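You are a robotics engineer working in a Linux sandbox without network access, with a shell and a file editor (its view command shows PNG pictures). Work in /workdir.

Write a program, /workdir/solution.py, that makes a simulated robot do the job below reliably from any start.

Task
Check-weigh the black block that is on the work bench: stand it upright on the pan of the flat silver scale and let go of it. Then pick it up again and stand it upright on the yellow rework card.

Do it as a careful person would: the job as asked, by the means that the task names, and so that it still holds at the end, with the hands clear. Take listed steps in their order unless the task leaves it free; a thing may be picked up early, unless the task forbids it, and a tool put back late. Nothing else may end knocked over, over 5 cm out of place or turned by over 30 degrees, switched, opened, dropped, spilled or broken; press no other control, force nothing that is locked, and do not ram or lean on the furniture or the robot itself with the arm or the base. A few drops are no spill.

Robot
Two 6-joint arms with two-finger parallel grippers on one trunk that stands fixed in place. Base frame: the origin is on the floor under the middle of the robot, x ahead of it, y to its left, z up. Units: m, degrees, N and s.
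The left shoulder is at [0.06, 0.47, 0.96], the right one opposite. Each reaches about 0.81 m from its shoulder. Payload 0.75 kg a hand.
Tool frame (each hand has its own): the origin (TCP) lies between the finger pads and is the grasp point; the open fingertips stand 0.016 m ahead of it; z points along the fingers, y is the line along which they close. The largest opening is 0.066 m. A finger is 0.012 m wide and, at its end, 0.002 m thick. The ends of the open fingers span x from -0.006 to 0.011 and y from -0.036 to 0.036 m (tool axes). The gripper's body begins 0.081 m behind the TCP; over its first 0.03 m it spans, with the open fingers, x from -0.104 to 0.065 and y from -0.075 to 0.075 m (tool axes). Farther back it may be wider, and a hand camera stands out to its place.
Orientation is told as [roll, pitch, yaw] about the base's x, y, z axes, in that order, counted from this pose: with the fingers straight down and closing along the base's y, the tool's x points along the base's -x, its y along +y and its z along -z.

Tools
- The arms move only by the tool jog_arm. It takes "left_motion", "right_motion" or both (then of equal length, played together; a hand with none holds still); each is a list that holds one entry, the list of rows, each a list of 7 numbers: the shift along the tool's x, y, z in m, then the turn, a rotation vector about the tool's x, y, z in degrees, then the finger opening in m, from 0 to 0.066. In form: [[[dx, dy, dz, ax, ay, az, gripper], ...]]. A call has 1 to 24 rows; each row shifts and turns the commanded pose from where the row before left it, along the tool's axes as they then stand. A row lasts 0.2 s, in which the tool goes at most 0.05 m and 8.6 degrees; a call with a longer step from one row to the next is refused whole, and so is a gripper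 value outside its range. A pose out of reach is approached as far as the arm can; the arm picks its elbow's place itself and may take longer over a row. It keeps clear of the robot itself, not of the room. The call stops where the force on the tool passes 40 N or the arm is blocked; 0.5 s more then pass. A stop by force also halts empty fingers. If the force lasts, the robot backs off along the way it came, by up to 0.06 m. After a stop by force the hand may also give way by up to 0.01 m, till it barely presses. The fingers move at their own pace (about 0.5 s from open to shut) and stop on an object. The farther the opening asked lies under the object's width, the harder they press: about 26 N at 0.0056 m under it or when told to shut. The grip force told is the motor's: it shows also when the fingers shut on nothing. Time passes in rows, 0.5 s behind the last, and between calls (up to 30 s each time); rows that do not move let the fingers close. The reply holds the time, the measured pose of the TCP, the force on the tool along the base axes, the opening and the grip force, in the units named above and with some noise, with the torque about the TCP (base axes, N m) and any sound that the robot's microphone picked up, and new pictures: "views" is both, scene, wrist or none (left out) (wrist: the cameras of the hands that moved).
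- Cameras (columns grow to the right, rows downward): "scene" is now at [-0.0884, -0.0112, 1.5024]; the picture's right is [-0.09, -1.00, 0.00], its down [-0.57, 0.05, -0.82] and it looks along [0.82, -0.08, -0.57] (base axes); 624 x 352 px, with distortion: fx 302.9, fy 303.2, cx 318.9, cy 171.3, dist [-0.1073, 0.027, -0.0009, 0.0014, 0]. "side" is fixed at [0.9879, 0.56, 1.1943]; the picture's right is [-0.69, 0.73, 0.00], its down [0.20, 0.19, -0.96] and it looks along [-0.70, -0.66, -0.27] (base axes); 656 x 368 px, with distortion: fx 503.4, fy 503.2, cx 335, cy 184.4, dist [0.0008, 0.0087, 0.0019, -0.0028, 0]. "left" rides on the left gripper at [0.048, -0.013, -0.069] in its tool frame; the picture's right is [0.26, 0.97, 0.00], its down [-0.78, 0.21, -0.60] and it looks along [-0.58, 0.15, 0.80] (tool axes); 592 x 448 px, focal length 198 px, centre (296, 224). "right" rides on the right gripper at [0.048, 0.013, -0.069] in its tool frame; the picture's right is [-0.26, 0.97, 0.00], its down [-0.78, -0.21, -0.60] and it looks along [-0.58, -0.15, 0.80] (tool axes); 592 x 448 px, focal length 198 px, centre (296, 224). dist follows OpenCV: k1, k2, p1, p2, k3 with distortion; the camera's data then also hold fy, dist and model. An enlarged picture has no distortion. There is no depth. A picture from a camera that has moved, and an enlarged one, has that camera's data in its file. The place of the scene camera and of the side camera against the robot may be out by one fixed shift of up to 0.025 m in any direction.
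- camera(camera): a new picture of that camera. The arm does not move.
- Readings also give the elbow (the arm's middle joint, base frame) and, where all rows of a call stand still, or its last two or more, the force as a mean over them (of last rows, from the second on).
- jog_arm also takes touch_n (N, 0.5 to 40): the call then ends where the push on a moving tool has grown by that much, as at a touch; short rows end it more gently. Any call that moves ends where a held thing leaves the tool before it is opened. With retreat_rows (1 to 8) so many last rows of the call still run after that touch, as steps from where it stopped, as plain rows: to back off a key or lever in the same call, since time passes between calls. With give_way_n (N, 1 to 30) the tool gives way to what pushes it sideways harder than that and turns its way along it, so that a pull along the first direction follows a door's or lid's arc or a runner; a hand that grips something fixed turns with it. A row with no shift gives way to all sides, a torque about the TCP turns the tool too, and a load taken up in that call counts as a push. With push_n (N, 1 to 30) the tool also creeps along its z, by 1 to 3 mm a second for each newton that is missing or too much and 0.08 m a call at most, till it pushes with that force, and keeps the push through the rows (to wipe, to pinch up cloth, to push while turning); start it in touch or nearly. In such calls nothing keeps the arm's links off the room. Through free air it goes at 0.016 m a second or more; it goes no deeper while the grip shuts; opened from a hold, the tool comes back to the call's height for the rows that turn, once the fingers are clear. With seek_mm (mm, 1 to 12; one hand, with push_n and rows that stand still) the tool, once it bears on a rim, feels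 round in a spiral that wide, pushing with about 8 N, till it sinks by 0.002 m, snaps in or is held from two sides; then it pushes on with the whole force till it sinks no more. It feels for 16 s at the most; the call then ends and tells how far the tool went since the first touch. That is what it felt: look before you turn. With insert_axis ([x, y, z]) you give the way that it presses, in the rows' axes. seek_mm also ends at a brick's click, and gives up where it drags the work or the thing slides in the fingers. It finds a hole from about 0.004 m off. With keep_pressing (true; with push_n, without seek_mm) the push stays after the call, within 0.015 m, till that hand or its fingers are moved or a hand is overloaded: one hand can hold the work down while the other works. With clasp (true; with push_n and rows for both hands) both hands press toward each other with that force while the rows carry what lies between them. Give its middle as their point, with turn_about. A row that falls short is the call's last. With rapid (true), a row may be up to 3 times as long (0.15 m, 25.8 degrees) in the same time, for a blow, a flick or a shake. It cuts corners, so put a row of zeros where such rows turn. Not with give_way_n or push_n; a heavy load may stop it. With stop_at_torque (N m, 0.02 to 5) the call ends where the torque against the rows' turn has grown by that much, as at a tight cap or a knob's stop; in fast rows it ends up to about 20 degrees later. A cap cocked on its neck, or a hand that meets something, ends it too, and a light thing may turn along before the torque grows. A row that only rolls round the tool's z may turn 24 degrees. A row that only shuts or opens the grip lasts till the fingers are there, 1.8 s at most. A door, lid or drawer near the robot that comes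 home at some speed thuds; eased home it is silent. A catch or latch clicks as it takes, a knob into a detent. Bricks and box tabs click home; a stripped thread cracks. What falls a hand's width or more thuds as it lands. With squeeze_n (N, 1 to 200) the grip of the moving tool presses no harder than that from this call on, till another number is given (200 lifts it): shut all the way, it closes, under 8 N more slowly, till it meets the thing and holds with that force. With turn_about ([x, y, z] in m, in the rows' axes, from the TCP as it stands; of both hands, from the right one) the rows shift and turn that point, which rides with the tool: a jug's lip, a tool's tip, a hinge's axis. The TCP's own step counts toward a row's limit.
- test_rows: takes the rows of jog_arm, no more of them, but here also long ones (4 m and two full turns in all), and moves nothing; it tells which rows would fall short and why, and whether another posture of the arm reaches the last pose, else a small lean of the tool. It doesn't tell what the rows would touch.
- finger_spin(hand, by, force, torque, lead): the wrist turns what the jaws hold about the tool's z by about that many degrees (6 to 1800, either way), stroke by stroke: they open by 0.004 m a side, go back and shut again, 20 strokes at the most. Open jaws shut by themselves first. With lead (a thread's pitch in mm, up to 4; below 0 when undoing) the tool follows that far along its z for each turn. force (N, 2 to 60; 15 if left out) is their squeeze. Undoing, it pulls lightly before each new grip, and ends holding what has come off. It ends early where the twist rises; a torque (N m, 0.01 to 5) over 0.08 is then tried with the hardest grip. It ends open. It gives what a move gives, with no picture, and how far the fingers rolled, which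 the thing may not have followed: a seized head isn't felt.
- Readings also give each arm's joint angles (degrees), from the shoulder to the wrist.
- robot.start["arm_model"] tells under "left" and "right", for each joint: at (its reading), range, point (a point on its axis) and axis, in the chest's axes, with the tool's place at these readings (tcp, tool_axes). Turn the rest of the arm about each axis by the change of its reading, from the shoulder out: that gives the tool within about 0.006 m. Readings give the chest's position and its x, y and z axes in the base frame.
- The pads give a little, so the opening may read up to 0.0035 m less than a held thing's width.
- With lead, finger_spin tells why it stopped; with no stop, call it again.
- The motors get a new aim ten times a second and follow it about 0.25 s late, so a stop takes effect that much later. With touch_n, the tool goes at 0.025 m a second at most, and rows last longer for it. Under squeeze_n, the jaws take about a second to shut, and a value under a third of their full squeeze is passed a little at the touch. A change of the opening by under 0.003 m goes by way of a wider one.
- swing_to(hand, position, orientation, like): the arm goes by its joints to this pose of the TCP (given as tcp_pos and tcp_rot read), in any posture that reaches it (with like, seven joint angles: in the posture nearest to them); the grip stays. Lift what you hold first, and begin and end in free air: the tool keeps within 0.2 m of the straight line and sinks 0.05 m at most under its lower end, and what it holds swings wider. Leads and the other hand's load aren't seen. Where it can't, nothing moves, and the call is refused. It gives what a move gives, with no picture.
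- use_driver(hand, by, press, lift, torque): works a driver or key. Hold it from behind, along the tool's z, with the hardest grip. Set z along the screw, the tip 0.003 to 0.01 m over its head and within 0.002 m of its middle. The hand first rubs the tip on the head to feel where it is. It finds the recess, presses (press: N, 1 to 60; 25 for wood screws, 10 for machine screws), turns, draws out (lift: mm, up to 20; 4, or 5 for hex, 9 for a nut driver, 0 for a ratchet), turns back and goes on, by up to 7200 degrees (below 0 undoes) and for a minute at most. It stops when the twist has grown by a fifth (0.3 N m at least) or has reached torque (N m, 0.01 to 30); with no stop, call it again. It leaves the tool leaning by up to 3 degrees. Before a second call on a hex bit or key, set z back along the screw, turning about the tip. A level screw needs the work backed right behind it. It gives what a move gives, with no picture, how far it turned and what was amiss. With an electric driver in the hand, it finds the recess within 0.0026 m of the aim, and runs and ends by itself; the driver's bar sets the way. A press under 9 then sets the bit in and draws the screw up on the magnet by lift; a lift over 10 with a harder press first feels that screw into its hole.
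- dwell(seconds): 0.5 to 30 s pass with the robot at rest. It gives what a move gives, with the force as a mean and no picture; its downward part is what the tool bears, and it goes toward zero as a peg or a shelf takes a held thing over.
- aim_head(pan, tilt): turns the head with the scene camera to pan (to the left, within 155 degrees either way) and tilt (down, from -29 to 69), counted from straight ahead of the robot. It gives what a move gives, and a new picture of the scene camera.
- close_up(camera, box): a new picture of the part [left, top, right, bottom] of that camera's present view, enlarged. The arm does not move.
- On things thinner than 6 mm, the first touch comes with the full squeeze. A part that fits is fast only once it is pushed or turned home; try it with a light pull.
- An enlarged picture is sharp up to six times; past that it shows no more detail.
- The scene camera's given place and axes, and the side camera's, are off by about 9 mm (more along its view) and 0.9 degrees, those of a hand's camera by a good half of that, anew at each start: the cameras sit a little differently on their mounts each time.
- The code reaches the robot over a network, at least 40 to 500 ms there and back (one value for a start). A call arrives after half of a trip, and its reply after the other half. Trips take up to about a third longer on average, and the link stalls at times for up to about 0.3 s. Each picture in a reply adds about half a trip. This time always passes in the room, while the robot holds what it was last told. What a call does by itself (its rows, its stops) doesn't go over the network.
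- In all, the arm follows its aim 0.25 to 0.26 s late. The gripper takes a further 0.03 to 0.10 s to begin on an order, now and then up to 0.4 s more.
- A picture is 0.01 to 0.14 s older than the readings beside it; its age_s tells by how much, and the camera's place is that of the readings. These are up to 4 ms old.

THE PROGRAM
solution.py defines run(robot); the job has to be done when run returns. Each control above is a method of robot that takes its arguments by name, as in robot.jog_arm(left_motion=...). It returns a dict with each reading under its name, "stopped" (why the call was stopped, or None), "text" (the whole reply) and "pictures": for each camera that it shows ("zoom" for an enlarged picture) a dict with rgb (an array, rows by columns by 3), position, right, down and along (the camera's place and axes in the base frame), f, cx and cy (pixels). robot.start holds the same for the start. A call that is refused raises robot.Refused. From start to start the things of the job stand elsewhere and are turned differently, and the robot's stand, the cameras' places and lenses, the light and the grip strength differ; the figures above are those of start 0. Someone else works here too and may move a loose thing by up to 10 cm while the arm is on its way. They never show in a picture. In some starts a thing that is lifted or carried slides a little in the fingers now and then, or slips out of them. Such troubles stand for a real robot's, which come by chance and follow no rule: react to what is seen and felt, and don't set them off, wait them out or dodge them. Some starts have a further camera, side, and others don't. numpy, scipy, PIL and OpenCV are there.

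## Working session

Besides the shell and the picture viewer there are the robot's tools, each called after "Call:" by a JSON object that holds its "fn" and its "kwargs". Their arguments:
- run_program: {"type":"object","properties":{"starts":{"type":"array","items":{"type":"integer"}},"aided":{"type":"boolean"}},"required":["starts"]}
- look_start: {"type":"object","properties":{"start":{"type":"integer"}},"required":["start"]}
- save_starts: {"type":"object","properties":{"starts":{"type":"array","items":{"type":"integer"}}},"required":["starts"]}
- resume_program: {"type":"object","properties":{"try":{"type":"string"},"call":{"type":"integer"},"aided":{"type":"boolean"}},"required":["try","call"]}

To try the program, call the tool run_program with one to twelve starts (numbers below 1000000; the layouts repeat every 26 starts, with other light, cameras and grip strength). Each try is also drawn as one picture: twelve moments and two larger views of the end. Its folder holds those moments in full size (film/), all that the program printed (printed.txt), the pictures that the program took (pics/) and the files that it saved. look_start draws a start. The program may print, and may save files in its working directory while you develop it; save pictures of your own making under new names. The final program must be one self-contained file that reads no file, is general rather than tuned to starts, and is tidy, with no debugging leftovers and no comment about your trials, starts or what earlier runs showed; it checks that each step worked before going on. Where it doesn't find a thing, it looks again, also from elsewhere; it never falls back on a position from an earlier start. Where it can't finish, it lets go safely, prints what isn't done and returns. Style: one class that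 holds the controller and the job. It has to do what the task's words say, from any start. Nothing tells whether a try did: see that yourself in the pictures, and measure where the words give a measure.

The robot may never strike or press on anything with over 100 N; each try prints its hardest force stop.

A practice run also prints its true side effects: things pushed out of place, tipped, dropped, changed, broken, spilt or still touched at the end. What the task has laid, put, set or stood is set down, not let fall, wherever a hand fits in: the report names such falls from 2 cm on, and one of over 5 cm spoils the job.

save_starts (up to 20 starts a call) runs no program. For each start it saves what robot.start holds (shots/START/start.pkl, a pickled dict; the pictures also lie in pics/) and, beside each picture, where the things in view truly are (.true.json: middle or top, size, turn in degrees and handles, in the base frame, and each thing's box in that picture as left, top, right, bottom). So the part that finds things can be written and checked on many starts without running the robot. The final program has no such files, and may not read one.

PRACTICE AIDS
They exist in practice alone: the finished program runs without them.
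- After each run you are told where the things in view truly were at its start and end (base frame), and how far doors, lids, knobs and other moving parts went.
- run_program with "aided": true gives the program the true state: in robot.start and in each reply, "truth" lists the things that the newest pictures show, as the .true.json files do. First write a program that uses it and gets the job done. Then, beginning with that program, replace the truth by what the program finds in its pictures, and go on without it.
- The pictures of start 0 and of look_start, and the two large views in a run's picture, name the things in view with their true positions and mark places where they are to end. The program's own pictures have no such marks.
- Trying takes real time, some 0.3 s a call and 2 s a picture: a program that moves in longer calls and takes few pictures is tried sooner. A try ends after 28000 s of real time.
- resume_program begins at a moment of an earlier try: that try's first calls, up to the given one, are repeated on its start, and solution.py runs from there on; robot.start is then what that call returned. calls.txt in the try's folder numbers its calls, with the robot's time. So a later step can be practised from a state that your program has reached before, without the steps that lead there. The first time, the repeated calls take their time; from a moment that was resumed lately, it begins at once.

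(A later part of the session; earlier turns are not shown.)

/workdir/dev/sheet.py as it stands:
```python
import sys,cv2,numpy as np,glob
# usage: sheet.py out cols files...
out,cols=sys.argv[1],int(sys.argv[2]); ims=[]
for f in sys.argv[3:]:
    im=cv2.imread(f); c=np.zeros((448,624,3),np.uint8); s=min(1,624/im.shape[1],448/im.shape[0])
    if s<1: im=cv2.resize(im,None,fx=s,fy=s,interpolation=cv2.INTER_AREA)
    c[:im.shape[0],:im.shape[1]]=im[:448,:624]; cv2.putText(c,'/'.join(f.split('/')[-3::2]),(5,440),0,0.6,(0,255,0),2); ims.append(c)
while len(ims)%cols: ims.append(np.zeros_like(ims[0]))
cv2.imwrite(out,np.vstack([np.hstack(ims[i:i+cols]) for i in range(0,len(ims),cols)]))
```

Call:
{"fn": "run_program", "kwargs": {"starts": [1,2,3,4,5,6,7,8,9,10,11,12], "aided": true}}

```text
start 1: the program ran to its end; ended at 12 s after 5 calls; force stops 0; side effects: none; picture: runs/004_start1/film.png
truly, at the start (base frame, m): black block middle [0.358, 0.067, 0.898], turned -59.0 degrees; parts scale pan top [0.548, 0.174, 0.868], turned -90.0 degrees; rework card middle [0.604, -0.053, 0.85], turned -137.0 degrees; parts scale tare button middle [0.444, 0.119, 0.869], slid to -0.0 (shut 0.0, open 0.002); parts scale middle [0.53, 0.174, 0.859], turned -90.0 degrees; pivot bush middle [0.678, -0.208, 0.863], turned -50.0 degrees; pivot bush middle [0.677, -0.253, 0.864], turned -76.0 degrees; parts bin middle [0.71, -0.22, 0.885], turned -90.0 degrees; pivot bush middle [0.722, -0.184, 0.864], turned -131.0 degrees; pivot bush middle [0.724, -0.239, 0.864], turned 34.0 degrees
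truly, at the end (base frame, m): black block middle [0.358, 0.067, 0.898], turned -59.0 degrees; parts scale pan top [0.548, 0.174, 0.868], turned -90.0 degrees; rework card middle [0.604, -0.053, 0.85], turned -137.0 degrees; parts scale tare button middle [0.444, 0.119, 0.869], slid to -0.0 (shut 0.0, open 0.002); parts scale middle [0.53, 0.174, 0.859], turned -90.0 degrees; oil cup middle [0.61, -0.62, 0.885], turned -90.0 degrees; stop button middle [0.725, -0.47, 0.943], slid to -0.0 (shut 0.0, open 0.004); line start button middle [0.725, -0.375, 0.943], slid to -0.0 (shut 0.0, open 0.004); reset button middle [0.725, -0.565, 0.943], slid to -0.0 (shut 0.0, open 0.004); pivot bush middle [0.652, -0.192, 0.863], turned -90.0 degrees; pivot bush middle [0.648, -0.222, 0.863], turned -70.0 degrees; emergency stop button middle [0.725, -0.662, 0.965], slid to 0.0 (shut 0.0, open 0.007); pivot bush middle [0.677, -0.253, 0.864], turned -76.0 degrees; pivot bush middle [0.678, -0.208, 0.863], turned -50.0 degrees
truly, parts that move: parts scale tare button slides from 0 (shut) to 2 (open) mm: -0 at the start, -0 to -0 on the way, -0 at the end; stop button slides from 0 (shut) to 4 (open) mm: -0 at the start, -0 to -0 on the way, -0 at the end; line start button slides from 0 (shut) to 4 (open) mm: -0 at the start, -0 to -0 on the way, -0 at the end; reset button slides from 0 (shut) to 4 (open) mm: -0 at the start, -0 to -0 on the way, -0 at the end; emergency stop button slides from 0 (shut) to 7 (open) mm: 0 at the start, 0 to 0 on the way, 0 at the end
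left -58.99999999999999 40
pre t 9.7 pos [0.3405 0.0979 1.0412] err [-2.0489  5.185   1.2   ] rot [0.1 0.1 0.4] F [-8.0, 11.0, -3.5] w 0.066 0.0 None B [0.358, 0.067, 0.898] -59.0 0
pre2 t 11.5 pos [0.3557 0.0717 0.9921] err [-2.3  4.7  2.1] rot [ 0.1 -0.   0.3] F [-9.3, 11.3, -0.9] w 0.066 0.0 None B [0.358, 0.067, 0.898] -59.0 0

start 2: the program ran to its end; ended at 10 s after 5 calls; force stops 0; side effects: none; picture: runs/004_start2/film.png
truly, at the start (base frame, m): black block middle [0.323, 0.152, 0.898], turned -158.0 degrees; parts scale pan top [0.548, 0.31, 0.868], turned -90.0 degrees; rework card middle [0.483, 0.013, 0.85], turned 162.0 degrees; parts scale tare button middle [0.444, 0.255, 0.869], slid to -0.0 (shut 0.0, open 0.002); parts scale middle [0.53, 0.31, 0.859], turned -90.0 degrees
truly, at the end (base frame, m): black block middle [0.323, 0.152, 0.898], turned -158.0 degrees; parts scale pan top [0.548, 0.31, 0.868], turned -90.0 degrees; rework card middle [0.483, 0.013, 0.85], turned 162.0 degrees; parts scale tare button middle [0.444, 0.255, 0.869], slid to -0.0 (shut 0.0, open 0.002); parts scale middle [0.53, 0.31, 0.859], turned -90.0 degrees; oil cup middle [0.61, -0.62, 0.885], turned -90.0 degrees; stop button middle [0.725, -0.47, 0.943], slid to -0.0 (shut 0.0, open 0.004); line start button middle [0.725, -0.375, 0.943], slid to -0.0 (shut 0.0, open 0.004); reset button middle [0.725, -0.565, 0.943], slid to -0.0 (shut 0.0, open 0.004); pivot bush middle [0.648, -0.222, 0.863], turned -70.0 degrees; emergency stop button middle [0.725, -0.662, 0.965], slid to 0.0 (shut 0.0, open 0.007); pivot bush middle [0.677, -0.253, 0.864], turned -76.0 degrees
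truly, parts that move: parts scale tare button slides from 0 (shut) to 2 (open) mm: -0 at the start, -0 to -0 on the way, -0 at the end; stop button slides from 0 (shut) to 4 (open) mm: -0 at the start, -0 to -0 on the way, -0 at the end; line start button slides from 0 (shut) to 4 (open) mm: -0 at the start, -0 to -0 on the way, -0 at the end; reset button slides from 0 (shut) to 4 (open) mm: -0 at the start, -0 to -0 on the way, -0 at the end; emergency stop button slides from 0 (shut) to 7 (open) mm: 0 at the start, 0 to 0 on the way, 0 at the end
left 21.999999999999993 25
pre t 8.0 pos [0.2931 0.143  1.0417] err [-2.0845  2.2382  1.7   ] rot [-0.1  0.2 -0.3] F [-4.4, 13.1, -5.7] w 0.066 0.0 None B [0.323, 0.152, 0.898] -158.0 0
pre2 t 9.4 pos [0.3195 0.1499 0.996 ] err [-3.5 -2.1  6. ] rot [-0.3 -0.1 -0.4] F [-0.7, -1.7, 6.3] w 0.066 0.0 None B [0.323, 0.152, 0.898] -158.0 0

start 3: the program ran to its end; ended at 10 s after 5 calls; force stops 0; side effects: none; picture: runs/004_start3/film.png
truly, at the start (base frame, m): black block middle [0.435, -0.009, 0.898], turned 82.0 degrees; parts scale pan top [0.548, 0.128, 0.868], turned -90.0 degrees; rework card middle [0.498, -0.135, 0.85], turned -22.0 degrees; parts scale tare button middle [0.444, 0.073, 0.869], slid to -0.0 (shut 0.0, open 0.002); parts scale middle [0.53, 0.128, 0.859], turned -90.0 degrees; pivot bush middle [0.648, -0.222, 0.863], turned -70.0 degrees
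truly, at the end (base frame, m): black block middle [0.435, -0.009, 0.898], turned 82.0 degrees; parts scale pan top [0.548, 0.128, 0.868], turned -90.0 degrees; rework card middle [0.498, -0.135, 0.85], turned -22.0 degrees; parts scale tare button middle [0.444, 0.073, 0.869], slid to -0.0 (shut 0.0, open 0.002); parts scale middle [0.53, 0.128, 0.859], turned -90.0 degrees; pivot bush middle [0.652, -0.192, 0.863], turned -90.0 degrees; pivot bush middle [0.648, -0.222, 0.863], turned -70.0 degrees; pivot bush middle [0.678, -0.208, 0.863], turned -50.0 degrees; pivot bush middle [0.722, -0.184, 0.864], turned -131.0 degrees; pivot bush middle [0.677, -0.253, 0.864], turned -76.0 degrees; plug gauge middle [0.626, 0.483, 0.856], turned -78.0 degrees; parts bin middle [0.71, -0.22, 0.885], turned -90.0 degrees; pivot bush middle [0.724, -0.239, 0.864], turned 34.0 degrees
truly, parts that move: parts scale tare button slides from 0 (shut) to 2 (open) mm: -0 at the start, -0 to -0 on the way, -0 at the end; stop button slides from 0 (shut) to 4 (open) mm: -0 at the start, -0 to -0 on the way, -0 at the end; line start button slides from 0 (shut) to 4 (open) mm: -0 at the start, -0 to -0 on the way, -0 at the end; reset button slides from 0 (shut) to 4 (open) mm: -0 at the start, -0 to -0 on the way, -0 at the end; emergency stop button slides from 0 (shut) to 7 (open) mm: 0 at the start, 0 to 0 on the way, 0 at the end
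right 82.0 30
pre t 8.3 pos [ 0.4314 -0.0431  1.042 ] err [ 0.5752 -4.392   2.    ] rot [-0.2  0.  -0.5] F [-15.0, -13.8, -7.4] w 0.066 0.1 None B [0.435, -0.009, 0.898] 82.0 0
pre2 t 9.7 pos [ 0.4343 -0.0128  0.9928] err [-0.7 -3.8  2.8] rot [-0.3  0.2 -0. ] F [-15.5, -16.0, -3.6] w 0.066 0.0 None B [0.435, -0.009, 0.898] 82.0 0

start 4: the program ran to its end; ended at 9 s after 5 calls; force stops 0; side effects: none; picture: runs/004_start4/film.png
truly, at the start (base frame, m): black block middle [0.356, 0.087, 0.898], turned 155.0 degrees; parts scale pan top [0.548, 0.127, 0.868], turned -90.0 degrees; rework card middle [0.5, -0.188, 0.85], turned 27.0 degrees; parts scale tare button middle [0.444, 0.072, 0.869], slid to -0.0 (shut 0.0, open 0.002); parts scale middle [0.53, 0.127, 0.859], turned -90.0 degrees
truly, at the end (base frame, m): black block middle [0.356, 0.087, 0.898], turned 155.0 degrees; parts scale pan top [0.548, 0.127, 0.868], turned -90.0 degrees; rework card middle [0.5, -0.188, 0.85], turned 27.0 degrees; parts scale tare button middle [0.444, 0.072, 0.869], slid to -0.0 (shut 0.0, open 0.002); parts scale middle [0.53, 0.127, 0.859], turned -90.0 degrees; oil cup middle [0.61, -0.62, 0.885], turned -90.0 degrees; stop button middle [0.725, -0.47, 0.943], slid to -0.0 (shut 0.0, open 0.004); line start button middle [0.725, -0.375, 0.943], slid to -0.0 (shut 0.0, open 0.004); reset button middle [0.725, -0.565, 0.943], slid to -0.0 (shut 0.0, open 0.004); pivot bush middle [0.652, -0.192, 0.863], turned -90.0 degrees; pivot bush middle [0.648, -0.222, 0.863], turned -70.0 degrees; emergency stop button middle [0.725, -0.662, 0.965], slid to 0.0 (shut 0.0, open 0.007); pivot bush middle [0.677, -0.253, 0.864], turned -76.0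 degrees
truly, parts that move: parts scale tare button slides from 0 (shut) to 2 (open) mm: -0 at the start, -0 to -0 on the way, -0 at the end; stop button slides from 0 (shut) to 4 (open) mm: -0 at the start, -0 to -0 on the way, -0 at the end; line start button slides from 0 (shut) to 4 (open) mm: -0 at the start, -0 to -0 on the way, -0 at the end; reset button slides from 0 (shut) to 4 (open) mm: -0 at the start, -0 to -0 on the way, -0 at the end; emergency stop button slides from 0 (shut) to 7 (open) mm: 0 at the start, 0 to 0 on the way, 0 at the end
left -25.00000000000002 55
pre t 7.9 pos [0.3284 0.1066 1.0407] err [-0.4108  6.9215  0.7   ] rot [0.  0.2 0.3] F [-4.7, 12.1, -1.9] w 0.066 0.0 None B [0.356, 0.087, 0.898] 155.0 0
pre2 t 9.2 pos [0.3567 0.0895 0.9995] err [0.7 2.5 9.5] rot [-0.9 -0.6  0.1] F [-0.3, -1.3, 6.1] w 0.066 0.0 None B [0.356, 0.087, 0.898] 155.0 0

start 5: the program ran to its end; ended at 12 s after 5 calls; force stops 0; side effects: none; picture: runs/004_start5/film.png
truly, at the start (base frame, m): black block middle [0.31, 0.006, 0.898], turned -157.0 degrees; parts scale pan top [0.537, 0.23, 0.868], turned -90.0 degrees; rework card middle [0.464, -0.069, 0.85], turned -21.0 degrees; parts scale tare button middle [0.433, 0.175, 0.869], slid to -0.0 (shut 0.0, open 0.002); parts scale middle [0.519, 0.23, 0.859], turned -90.0 degrees; pivot bush middle [0.602, -0.192, 0.863], turned -90.0 degrees; pivot bush middle [0.598, -0.222, 0.863], turned -70.0 degrees; pivot bush middle [0.628, -0.208, 0.863], turned -50.0 degrees; pivot bush middle [0.627, -0.253, 0.864], turned -76.0 degrees; parts bin middle [0.66, -0.22, 0.885], turned -90.0 degrees; pivot bush middle [0.672, -0.185, 0.864], turned -131.0 degrees; pivot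 bush middle [0.674, -0.24, 0.864], turned 34.0 degrees; line start button middle [0.675, -0.375, 0.943], slid to -0.0 (shut 0.0, open 0.004)
truly, at the end (base frame, m): black block middle [0.31, 0.006, 0.898], turned -157.0 degrees; parts scale pan top [0.537, 0.23, 0.868], turned -90.0 degrees; rework card middle [0.464, -0.069, 0.85], turned -21.0 degrees; parts scale tare button middle [0.433, 0.175, 0.869], slid to -0.0 (shut 0.0, open 0.002); parts scale middle [0.519, 0.23, 0.859], turned -90.0 degrees; oil cup middle [0.56, -0.62, 0.885], turned -90.0 degrees; stop button middle [0.675, -0.47, 0.943], slid to -0.0 (shut 0.0, open 0.004); line start button middle [0.675, -0.375, 0.943], slid to -0.0 (shut 0.0, open 0.004); reset button middle [0.675, -0.565, 0.943], slid to -0.0 (shut 0.0, open 0.004); pivot bush middle [0.602, -0.192, 0.863], turned -90.0 degrees; pivot bush middle [0.598, -0.222, 0.863], turned -70.0 degrees; pivot bush middle [0.628, -0.208, 0.863], turned -50.0 degrees; emergency stop button middle [0.675, -0.662, 0.965], slid to 0.0 (shut 0.0, open 0.007); pivot bush middle [0.627, -0.253, 0.864], turned -76.0 degrees; pivot bush middle [0.672, -0.185, 0.864], turned -131.0 degrees; near belt button middle [0.765, -0.47, 0.943], slid to -0.0 (shut 0.0, open 0.004)
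truly, parts that move: parts scale tare button slides from 0 (shut) to 2 (open) mm: -0 at the start, -0 to -0 on the way, -0 at the end; line start button slides from 0 (shut) to 4 (open) mm: -0 at the start, -0 to -0 on the way, -0 at the end; stop button slides from 0 (shut) to 4 (open) mm: -0 at the start, -0 to -0 on the way, -0 at the end; reset button slides from 0 (shut) to 4 (open) mm: -0 at the start, -0 to -0 on the way, -0 at the end; emergency stop button slides from 0 (shut) to 7 (open) mm: 0 at the start, 0 to 0 on the way, 0 at the end; near belt button slides from 0 (shut) to 4 (open) mm: -0 at the start, -0 to -0 on the way, -0 at the end; far belt button slides from 0 (shut) to 4 (open) mm: -0 at the start, -0 to -0 on the way, -0 at the end
left 22.999999999999986 25
pre t 9.9 pos [ 0.2822 -0.0045  1.0411] err [-0.1849  1.2219  1.1   ] rot [-0.2 -0.1 -0.5] F [-5.5, 23.7, -8.5] w 0.0659 0.0 None B [0.31, 0.006, 0.898] -157.0 0
pre2 t 11.7 pos [0.3095 0.0039 0.9738] err [ -0.5  -2.1 -16.2] rot [ 2.2  0.2 -0. ] F [8.4, -26.1, 2.8] w 0.0659 0.1 None B [0.31, 0.006, 0.898] -157.0 0

start 6: the program ran to its end; ended at 10 s after 5 calls; force stops 0; side effects: none; picture: runs/004_start6/film.png
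truly, at the start (base frame, m): black block middle [0.327, -0.021, 0.898], turned -120.0 degrees; parts scale pan top [0.548, 0.217, 0.868], turned -90.0 degrees; rework card middle [0.601, -0.057, 0.85], turned 4.0 degrees; parts scale tare button middle [0.444, 0.162, 0.869], slid to -0.0 (shut 0.0, open 0.002); parts scale middle [0.53, 0.217, 0.859], turned -90.0 degrees; pivot bush middle [0.652, -0.142, 0.863], turned -90.0 degrees; pivot bush middle [0.678, -0.158, 0.863], turned -50.0 degrees; pivot bush middle [0.677, -0.203, 0.864], turned -76.0 degrees; parts bin middle [0.71, -0.17, 0.885], turned -90.0 degrees; pivot bush middle [0.722, -0.134, 0.864], turned -131.0 degrees; pivot bush middle [0.724, -0.189, 0.864], turned 34.0 degrees; line start button middle [0.725, -0.325, 0.943], slid to -0.0 (shut 0.0, open 0.004)
truly, at the end (base frame, m): black block middle [0.327, -0.021, 0.898], turned -120.0 degrees; parts scale pan top [0.548, 0.217, 0.868], turned -90.0 degrees; rework card middle [0.601, -0.057, 0.85], turned 4.0 degrees; parts scale tare button middle [0.444, 0.162, 0.869], slid to -0.0 (shut 0.0, open 0.002); parts scale middle [0.53, 0.217, 0.859], turned -90.0 degrees; pivot bush middle [0.652, -0.142, 0.863], turned -90.0 degrees; pivot bush middle [0.648, -0.172, 0.863], turned -70.0 degrees; plug gauge middle [0.626, 0.572, 0.856], turned -78.0 degrees; pivot bush middle [0.678, -0.158, 0.863], turned -50.0 degrees; pivot bush middle [0.677, -0.203, 0.864], turned -76.0 degrees; pivot bush middle [0.722, -0.134, 0.864], turned -131.0 degrees; parts bin middle [0.71, -0.17, 0.885], turned -90.0 degrees; pivot bush middle [0.724, -0.189, 0.864], turned 34.0 degrees
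truly, parts that move: parts scale tare button slides from 0 (shut) to 2 (open) mm: -0 at the start, -0 to -0 on the way, -0 at the end; line start button slides from 0 (shut) to 4 (open) mm: -0 at the start, -0 to -0 on the way, -0 at the end; stop button slides from 0 (shut) to 4 (open) mm: -0 at the start, -0 to -0 on the way, -0 at the end; reset button slides from 0 (shut) to 4 (open) mm: -0 at the start, -0 to -0 on the way, -0 at the end; emergency stop button slides from 0 (shut) to 7 (open) mm: 0 at the start, 0 to 0 on the way, 0 at the end
right 60.00000000000001 40
pre t 8.4 pos [ 0.3105 -0.0506  1.0428] err [-1.5    -3.6192  2.8   ] rot [ 0.  -0.2 -0.4] F [-6.2, -11.3, -3.1] w 0.0659 0.0 None B [0.327, -0.021, 0.898] -120.0 0
pre2 t 9.9 pos [ 0.3261 -0.0244  0.9918] err [-0.9 -3.4  1.8] rot [-0.1 -0.2 -0.3] F [-6.7, -10.4, -1.5] w 0.0659 0.0 None B [0.327, -0.021, 0.898] -120.0 0

start 7: the program ran to its end; ended at 10 s after 5 calls; force stops 0; side effects: none; picture: runs/004_start7/film.png
truly, at the start (base frame, m): black block middle [0.436, 0.174, 0.898], turned 89.0 degrees; parts scale pan top [0.595, 0.23, 0.868], turned -90.0 degrees; rework card middle [0.543, -0.068, 0.85], turned -80.0 degrees; parts scale tare button middle [0.491, 0.175, 0.869], slid to -0.0 (shut 0.0, open 0.002); parts scale middle [0.577, 0.23, 0.859], turned -90.0 degrees; pivot bush middle [0.652, -0.192, 0.863], turned -90.0 degrees; pivot bush middle [0.648, -0.222, 0.863], turned -70.0 degrees
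truly, at the end (base frame, m): black block middle [0.436, 0.174, 0.898], turned 89.0 degrees; parts scale pan top [0.595, 0.23, 0.868], turned -90.0 degrees; rework card middle [0.543, -0.068, 0.85], turned -80.0 degrees; parts scale tare button middle [0.491, 0.175, 0.869], slid to -0.0 (shut 0.0, open 0.002); parts scale middle [0.577, 0.23, 0.859], turned -90.0 degrees; oil cup middle [0.61, -0.62, 0.885], turned -90.0 degrees; stop button middle [0.725, -0.47, 0.943], slid to -0.0 (shut 0.0, open 0.004); line start button middle [0.725, -0.375, 0.943], slid to -0.0 (shut 0.0, open 0.004); reset button middle [0.725, -0.565, 0.943], slid to -0.0 (shut 0.0, open 0.004); pivot bush middle [0.648, -0.222, 0.863], turned -70.0 degrees; emergency stop button middle [0.725, -0.662, 0.965], slid to 0.0 (shut 0.0, open 0.007); pivot bush middle [0.652, -0.192, 0.863], turned -90.0 degrees; pivot bush middle [0.677, -0.253, 0.864], turned -76.0 degrees
truly, parts that move: parts scale tare button slides from 0 (shut) to 2 (open) mm: -0 at the start, -0 to -0 on the way, -0 at the end; stop button slides from 0 (shut) to 4 (open) mm: -0 at the start, -0 to -0 on the way, -0 at the end; line start button slides from 0 (shut) to 4 (open) mm: -0 at the start, -0 to -0 on the way, -0 at the end; reset button slides from 0 (shut) to 4 (open) mm: -0 at the start, -0 to -0 on the way, -0 at the end; emergency stop button slides from 0 (shut) to 7 (open) mm: 0 at the start, 0 to 0 on the way, 0 at the end
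left -91.0 50
pre t 8.4 pos [0.4364 0.209  1.0403] err [-0.1236  5.0046  0.3   ] rot [0.3 0.2 0.8] F [-14.2, 4.6, -3.2] w 0.066 0.0 None B [0.436, 0.174, 0.898] 89.0 0
pre2 t 10.0 pos [0.4389 0.1753 0.9954] err [2.9 1.3 5.4] rot [-0.1 -0.4  0.3] F [1.3, 1.6, 5.8] w 0.066 0.1 None B [0.436, 0.174, 0.898] 89.0 0

start 8: the program ran to its end; ended at 11 s after 5 calls; force stops 0; side effects: none; picture: runs/004_start8/film.png
truly, at the start (base frame, m): black block middle [0.312, -0.071, 0.898], turned 39.0 degrees; parts scale pan top [0.498, 0.082, 0.868], turned -90.0 degrees; rework card middle [0.591, -0.095, 0.85], turned 65.0 degrees; parts scale tare button middle [0.394, 0.027, 0.869], slid to -0.0 (shut 0.0, open 0.002); parts scale middle [0.48, 0.082, 0.859], turned -90.0 degrees; pivot bush middle [0.602, -0.242, 0.863], turned -90.0 degrees; pivot bush middle [0.598, -0.272, 0.863], turned -70.0 degrees; pivot bush middle [0.628, -0.258, 0.863], turned -50.0 degrees; pivot bush middle [0.627, -0.303, 0.864], turned -76.0 degrees; parts bin middle [0.66, -0.27, 0.885], turned -90.0 degrees; pivot bush middle [0.672, -0.235, 0.864], turned -131.0 degrees; pivot bush middle [0.674, -0.29, 0.864], turned 34.0 degrees; line start button middle [0.675, -0.425, 0.943], slid to -0.0 (shut 0.0, open 0.004); plug gauge middle [0.576, 0.437, 0.856], turned -78.0 degrees
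truly, at the end (base frame, m): black block middle [0.312, -0.071, 0.898], turned 39.0 degrees; parts scale pan top [0.498, 0.082, 0.868], turned -90.0 degrees; rework card middle [0.591, -0.095, 0.85], turned 65.0 degrees; parts scale tare button middle [0.394, 0.027, 0.869], slid to -0.0 (shut 0.0, open 0.002); parts scale middle [0.48, 0.082, 0.859], turned -90.0 degrees; plug gauge middle [0.576, 0.437, 0.856], turned -78.0 degrees; pivot bush middle [0.602, -0.242, 0.863], turned -90.0 degrees; pivot bush middle [0.598, -0.272, 0.863], turned -70.0 degrees; pivot bush middle [0.628, -0.258, 0.863], turned -50.0 degrees; pivot bush middle [0.627, -0.303, 0.864], turned -76.0 degrees; pivot bush middle [0.672, -0.235, 0.864], turned -131.0 degrees; parts bin middle [0.66, -0.27, 0.885], turned -90.0 degrees; pivot bush middle [0.674, -0.29, 0.864], turned 34.0 degrees
truly, parts that move: parts scale tare button slides from 0 (shut) to 2 (open) mm: -0 at the start, -0 to -0 on the way, -0 at the end; line start button slides from 0 (shut) to 4 (open) mm: -0 at the start, -0 to -0 on the way, -0 at the end; stop button slides from 0 (shut) to 4 (open) mm: -0 at the start, -0 to -0 on the way, -0 at the end; reset button slides from 0 (shut) to 4 (open) mm: -0 at the start, -0 to -0 on the way, -0 at the end; emergency stop button slides from 0 (shut) to 7 (open) mm: 0 at the start, 0 to 0 on the way, 0 at the end; far belt button slides from 0 (shut) to 4 (open) mm: -0 at the start, -0 to -0 on the way, -0 at the end; near belt button slides from 0 (shut) to 4 (open) mm: -0 at the start, -0 to -0 on the way, -0 at the end
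right 39.00000000000001 50
pre t 9.4 pos [ 0.2891 -0.0942  1.0449] err [ 0.4144 -4.3204  4.9   ] rot [ 0.1 -0.2 -0.5] F [-2.8, -8.8, 1.4] w 0.066 0.2 None B [0.312, -0.071, 0.898] 39.0 0
pre2 t 11.2 pos [ 0.3115 -0.0717  0.9979] err [-0.5 -0.7  7.9] rot [ 0.5 -0.5 -0.1] F [-2.5, -2.9, 5.7] w 0.066 0.0 None B [0.312, -0.071, 0.898] 39.0 0

start 9: the program ran to its end; ended at 11 s after 5 calls; force stops 0; side effects: none; picture: runs/004_start9/film.png
truly, at the start (base frame, m): black block middle [0.337, 0.057, 0.898], turned 166.0 degrees; parts scale pan top [0.548, 0.355, 0.868], turned -90.0 degrees; rework card middle [0.483, 0.076, 0.85], turned -14.0 degrees; parts scale tare button middle [0.444, 0.3, 0.869], slid to -0.0 (shut 0.0, open 0.002); parts scale middle [0.53, 0.355, 0.859], turned -90.0 degrees
truly, at the end (base frame, m): black block middle [0.337, 0.057, 0.898], turned 166.0 degrees; parts scale pan top [0.548, 0.355, 0.868], turned -90.0 degrees; rework card middle [0.483, 0.076, 0.85], turned -14.0 degrees; parts scale tare button middle [0.444, 0.3, 0.869], slid to -0.0 (shut 0.0, open 0.002); oil cup middle [0.61, -0.62, 0.885], turned -90.0 degrees; parts scale middle [0.53, 0.355, 0.859], turned -90.0 degrees; stop button middle [0.725, -0.47, 0.943], slid to -0.0 (shut 0.0, open 0.004); line start button middle [0.725, -0.375, 0.943], slid to -0.0 (shut 0.0, open 0.004); reset button middle [0.725, -0.565, 0.943], slid to -0.0 (shut 0.0, open 0.004); pivot bush middle [0.652, -0.192, 0.863], turned -90.0 degrees; pivot bush middle [0.648, -0.222, 0.863], turned -70.0 degrees; pivot bush middle [0.677, -0.253, 0.864], turned -76.0 degrees; emergency stop button middle [0.725, -0.662, 0.965], slid to 0.0 (shut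 0.0, open 0.007)
truly, parts that move: parts scale tare button slides from 0 (shut) to 2 (open) mm: -0 at the start, -0 to -0 on the way, -0 at the end; stop button slides from 0 (shut) to 4 (open) mm: -0 at the start, -0 to -0 on the way, -0 at the end; line start button slides from 0 (shut) to 4 (open) mm: -0 at the start, -0 to -0 on the way, -0 at the end; reset button slides from 0 (shut) to 4 (open) mm: -0 at the start, -0 to -0 on the way, -0 at the end; emergency stop button slides from 0 (shut) to 7 (open) mm: 0 at the start, 0 to 0 on the way, 0 at the end
left -14.000000000000021 15
pre t 8.8 pos [0.3068 0.0666 1.0418] err [-1.0911  2.3423  1.8   ] rot [ 0.1 -0.   0.2] F [-6.8, 14.4, -7.2] w 0.0661 0.1 None B [0.337, 0.057, 0.898] 166.0 0
pre2 t 10.4 pos [0.3363 0.0565 0.996 ] err [-0.7 -0.5  6. ] rot [-0.1 -0.5  0.4] F [2.0, -2.6, 5.7] w 0.0661 0.1 None B [0.337, 0.057, 0.898] 166.0 0

start 10: the program ran to its end; ended at 12 s after 5 calls; force stops 0; side effects: none; picture: runs/004_start10/film.png
truly, at the start (base frame, m): black block middle [0.342, 0.009, 0.898], turned 8.0 degrees; parts scale pan top [0.548, 0.152, 0.868], turned -90.0 degrees; rework card middle [0.446, -0.134, 0.85], turned 177.0 degrees; parts scale tare button middle [0.444, 0.097, 0.869], slid to -0.0 (shut 0.0, open 0.002); parts scale middle [0.53, 0.152, 0.859], turned -90.0 degrees; pivot bush middle [0.652, -0.192, 0.863], turned -90.0 degrees
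truly, at the end (base frame, m): black block middle [0.342, 0.009, 0.898], turned 8.0 degrees; parts scale pan top [0.548, 0.152, 0.868], turned -90.0 degrees; rework card middle [0.446, -0.134, 0.85], turned 177.0 degrees; parts scale tare button middle [0.444, 0.097, 0.869], slid to -0.0 (shut 0.0, open 0.002); parts scale middle [0.53, 0.152, 0.859], turned -90.0 degrees; plug gauge middle [0.626, 0.507, 0.856], turned -78.0 degrees; pivot bush middle [0.652, -0.192, 0.863], turned -90.0 degrees; pivot bush middle [0.648, -0.222, 0.863], turned -70.0 degrees; pivot bush middle [0.678, -0.208, 0.863], turned -50.0 degrees
truly, parts that move: parts scale tare button slides from 0 (shut) to 2 (open) mm: -0 at the start, -0 to -0 on the way, -0 at the end; stop button slides from 0 (shut) to 4 (open) mm: -0 at the start, -0 to -0 on the way, -0 at the end; line start button slides from 0 (shut) to 4 (open) mm: -0 at the start, -0 to -0 on the way, -0 at the end; reset button slides from 0 (shut) to 4 (open) mm: -0 at the start, -0 to -0 on the way, -0 at the end; emergency stop button slides from 0 (shut) to 7 (open) mm: 0 at the start, 0 to 0 on the way, 0 at the end
right 8.0 45
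pre t 9.7 pos [0.3126 0.0016 1.0423] err [ 0.308  -3.2248  2.3   ] rot [ 0.3  0.  -0.1] F [-4.8, -19.7, -6.4] w 0.0661 0.0 None B [0.342, 0.009, 0.898] 8.0 0
pre2 t 11.5 pos [0.3411 0.0087 1.0001] err [-0.9 -0.3 10.1] rot [ 1.  -0.4 -0.3] F [0.0, 5.5, 6.9] w 0.0661 0.0 None B [0.342, 0.009, 0.898] 8.0 0

start 11: the program ran to its end; ended at 8 s after 5 calls; force stops 0; side effects: none; picture: runs/004_start11/film.png
truly, at the start (base frame, m): black block middle [0.414, -0.198, 0.898], turned 39.0 degrees; parts scale pan top [0.549, 0.08, 0.868], turned -90.0 degrees; rework card middle [0.58, -0.19, 0.85], turned -155.0 degrees; parts scale tare button middle [0.445, 0.025, 0.869], slid to -0.0 (shut 0.0, open 0.002); parts scale middle [0.531, 0.08, 0.859], turned -90.0 degrees; pivot bush middle [0.602, -0.342, 0.863], turned -90.0 degrees; pivot bush middle [0.598, -0.372, 0.863], turned -70.0 degrees
truly, at the end (base frame, m): black block middle [0.414, -0.198, 0.898], turned 39.0 degrees; parts scale pan top [0.549, 0.08, 0.868], turned -90.0 degrees; rework card middle [0.58, -0.19, 0.85], turned -155.0 degrees; parts scale tare button middle [0.445, 0.025, 0.869], slid to -0.0 (shut 0.0, open 0.002); pivot bush middle [0.602, -0.342, 0.863], turned -90.0 degrees; pivot bush middle [0.598, -0.372, 0.863], turned -70.0 degrees; pivot bush middle [0.628, -0.358, 0.863], turned -50.0 degrees; pivot bush middle [0.672, -0.335, 0.864], turned -131.0 degrees; pivot bush middle [0.627, -0.403, 0.864], turned -76.0 degrees; parts bin middle [0.66, -0.37, 0.885], turned -90.0 degrees; parts scale middle [0.531, 0.08, 0.859], turned -90.0 degrees; pivot bush middle [0.674, -0.39, 0.864], turned 34.0 degrees; plug gauge middle [0.627,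 0.435, 0.856], turned -78.0 degrees
truly, parts that move: parts scale tare button slides from 0 (shut) to 2 (open) mm: -0 at the start, -0 to -0 on the way, -0 at the end; line start button slides from 0 (shut) to 4 (open) mm: -0 at the start, -0 to -0 on the way, -0 at the end; stop button slides from 0 (shut) to 4 (open) mm: -0 at the start, -0 to -0 on the way, -0 at the end; reset button slides from 0 (shut) to 4 (open) mm: -0 at the start, -0 to -0 on the way, -0 at the end; far belt button slides from 0 (shut) to 4 (open) mm: -0 at the start, -0 to -0 on the way, -0 at the end
right 38.99999999999999 25
pre t 7.0 pos [ 0.3905 -0.2206  1.0462] err [-0.1856 -3.7204  6.2   ] rot [ 0.6 -0.  -0.5] F [-1.3, -2.4, 3.1] w 0.066 0.1 None B [0.414, -0.198, 0.898] 39.0 0
pre2 t 8.4 pos [ 0.4143 -0.1996  0.9969] err [ 0.3 -1.6  6.9] rot [ 0.6 -0.3 -0.2] F [0.4, -0.7, 6.7] w 0.066 0.0 None B [0.414, -0.198, 0.898] 39.0 0

start 12: the program ran to its end; ended at 11 s after 5 calls; force stops 0; side effects: none; picture: runs/004_start12/film.png
truly, at the start (base frame, m): black block middle [0.326, 0.119, 0.898], turned -122.0 degrees; parts scale pan top [0.548, 0.218, 0.868], turned -90.0 degrees; rework card middle [0.493, -0.099, 0.85], turned 43.0 degrees; parts scale tare button middle [0.444, 0.163, 0.869], slid to -0.0 (shut 0.0, open 0.002); parts scale middle [0.53, 0.218, 0.859], turned -90.0 degrees
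truly, at the end (base frame, m): black block middle [0.326, 0.119, 0.898], turned -122.0 degrees; parts scale pan top [0.548, 0.218, 0.868], turned -90.0 degrees; rework card middle [0.493, -0.099, 0.85], turned 43.0 degrees; parts scale tare button middle [0.444, 0.163, 0.869], slid to -0.0 (shut 0.0, open 0.002); parts scale middle [0.53, 0.218, 0.859], turned -90.0 degrees; oil cup middle [0.61, -0.67, 0.885], turned -90.0 degrees; line start button middle [0.725, -0.425, 0.943], slid to -0.0 (shut 0.0, open 0.004); stop button middle [0.725, -0.52, 0.943], slid to -0.0 (shut 0.0, open 0.004); pivot bush middle [0.648, -0.272, 0.863], turned -70.0 degrees; pivot bush middle [0.677, -0.303, 0.864], turned -76.0 degrees; reset button middle [0.725, -0.615, 0.943], slid to -0.0 (shut 0.0, open 0.004); pivot bush middle [0.652, -0.242, 0.863], turned -90.0 degrees; pivot bush middle [0.678, -0.258, 0.863], turned -50.0 degrees
truly, parts that move: parts scale tare button slides from 0 (shut) to 2 (open) mm: -0 at the start, -0 to -0 on the way, -0 at the end; line start button slides from 0 (shut) to 4 (open) mm: -0 at the start, -0 to -0 on the way, -0 at the end; stop button slides from 0 (shut) to 4 (open) mm: -0 at the start, -0 to -0 on the way, -0 at the end; reset button slides from 0 (shut) to 4 (open) mm: -0 at the start, -0 to -0 on the way, -0 at the end
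left -122.0 35
pre t 9.0 pos [0.3417 0.1462 1.0411] err [-0.1976  1.7586  1.1   ] rot [-0.1 -0.   0.9] F [-12.5, 7.5, -4.9] w 0.0659 0.1 None B [0.326, 0.119, 0.898] -122.0 0
pre2 t 10.5 pos [0.3275 0.1188 0.997 ] err [ 1.5 -0.2  7. ] rot [-0.3 -0.6  0.2] F [0.9, 0.0, 5.9] w 0.0659 0.1 None B [0.326, 0.119, 0.898] -122.0 0
```

```bash
cd /workdir && python3 dev/sheet.py dev/s.png 3 $(for s in 1 2 3 4 5 6 7 8 9 10 11 12; do echo runs/004_start$s/pics/003_zoom.png; done); python3 dev/sheet.py dev/s2.png 3 $(for s in 1 2 3 4 5 6 7 8 9 10 11 12; do ls runs/004_start$s/pics/005_*.png; done)
```

```text
(no output)
```

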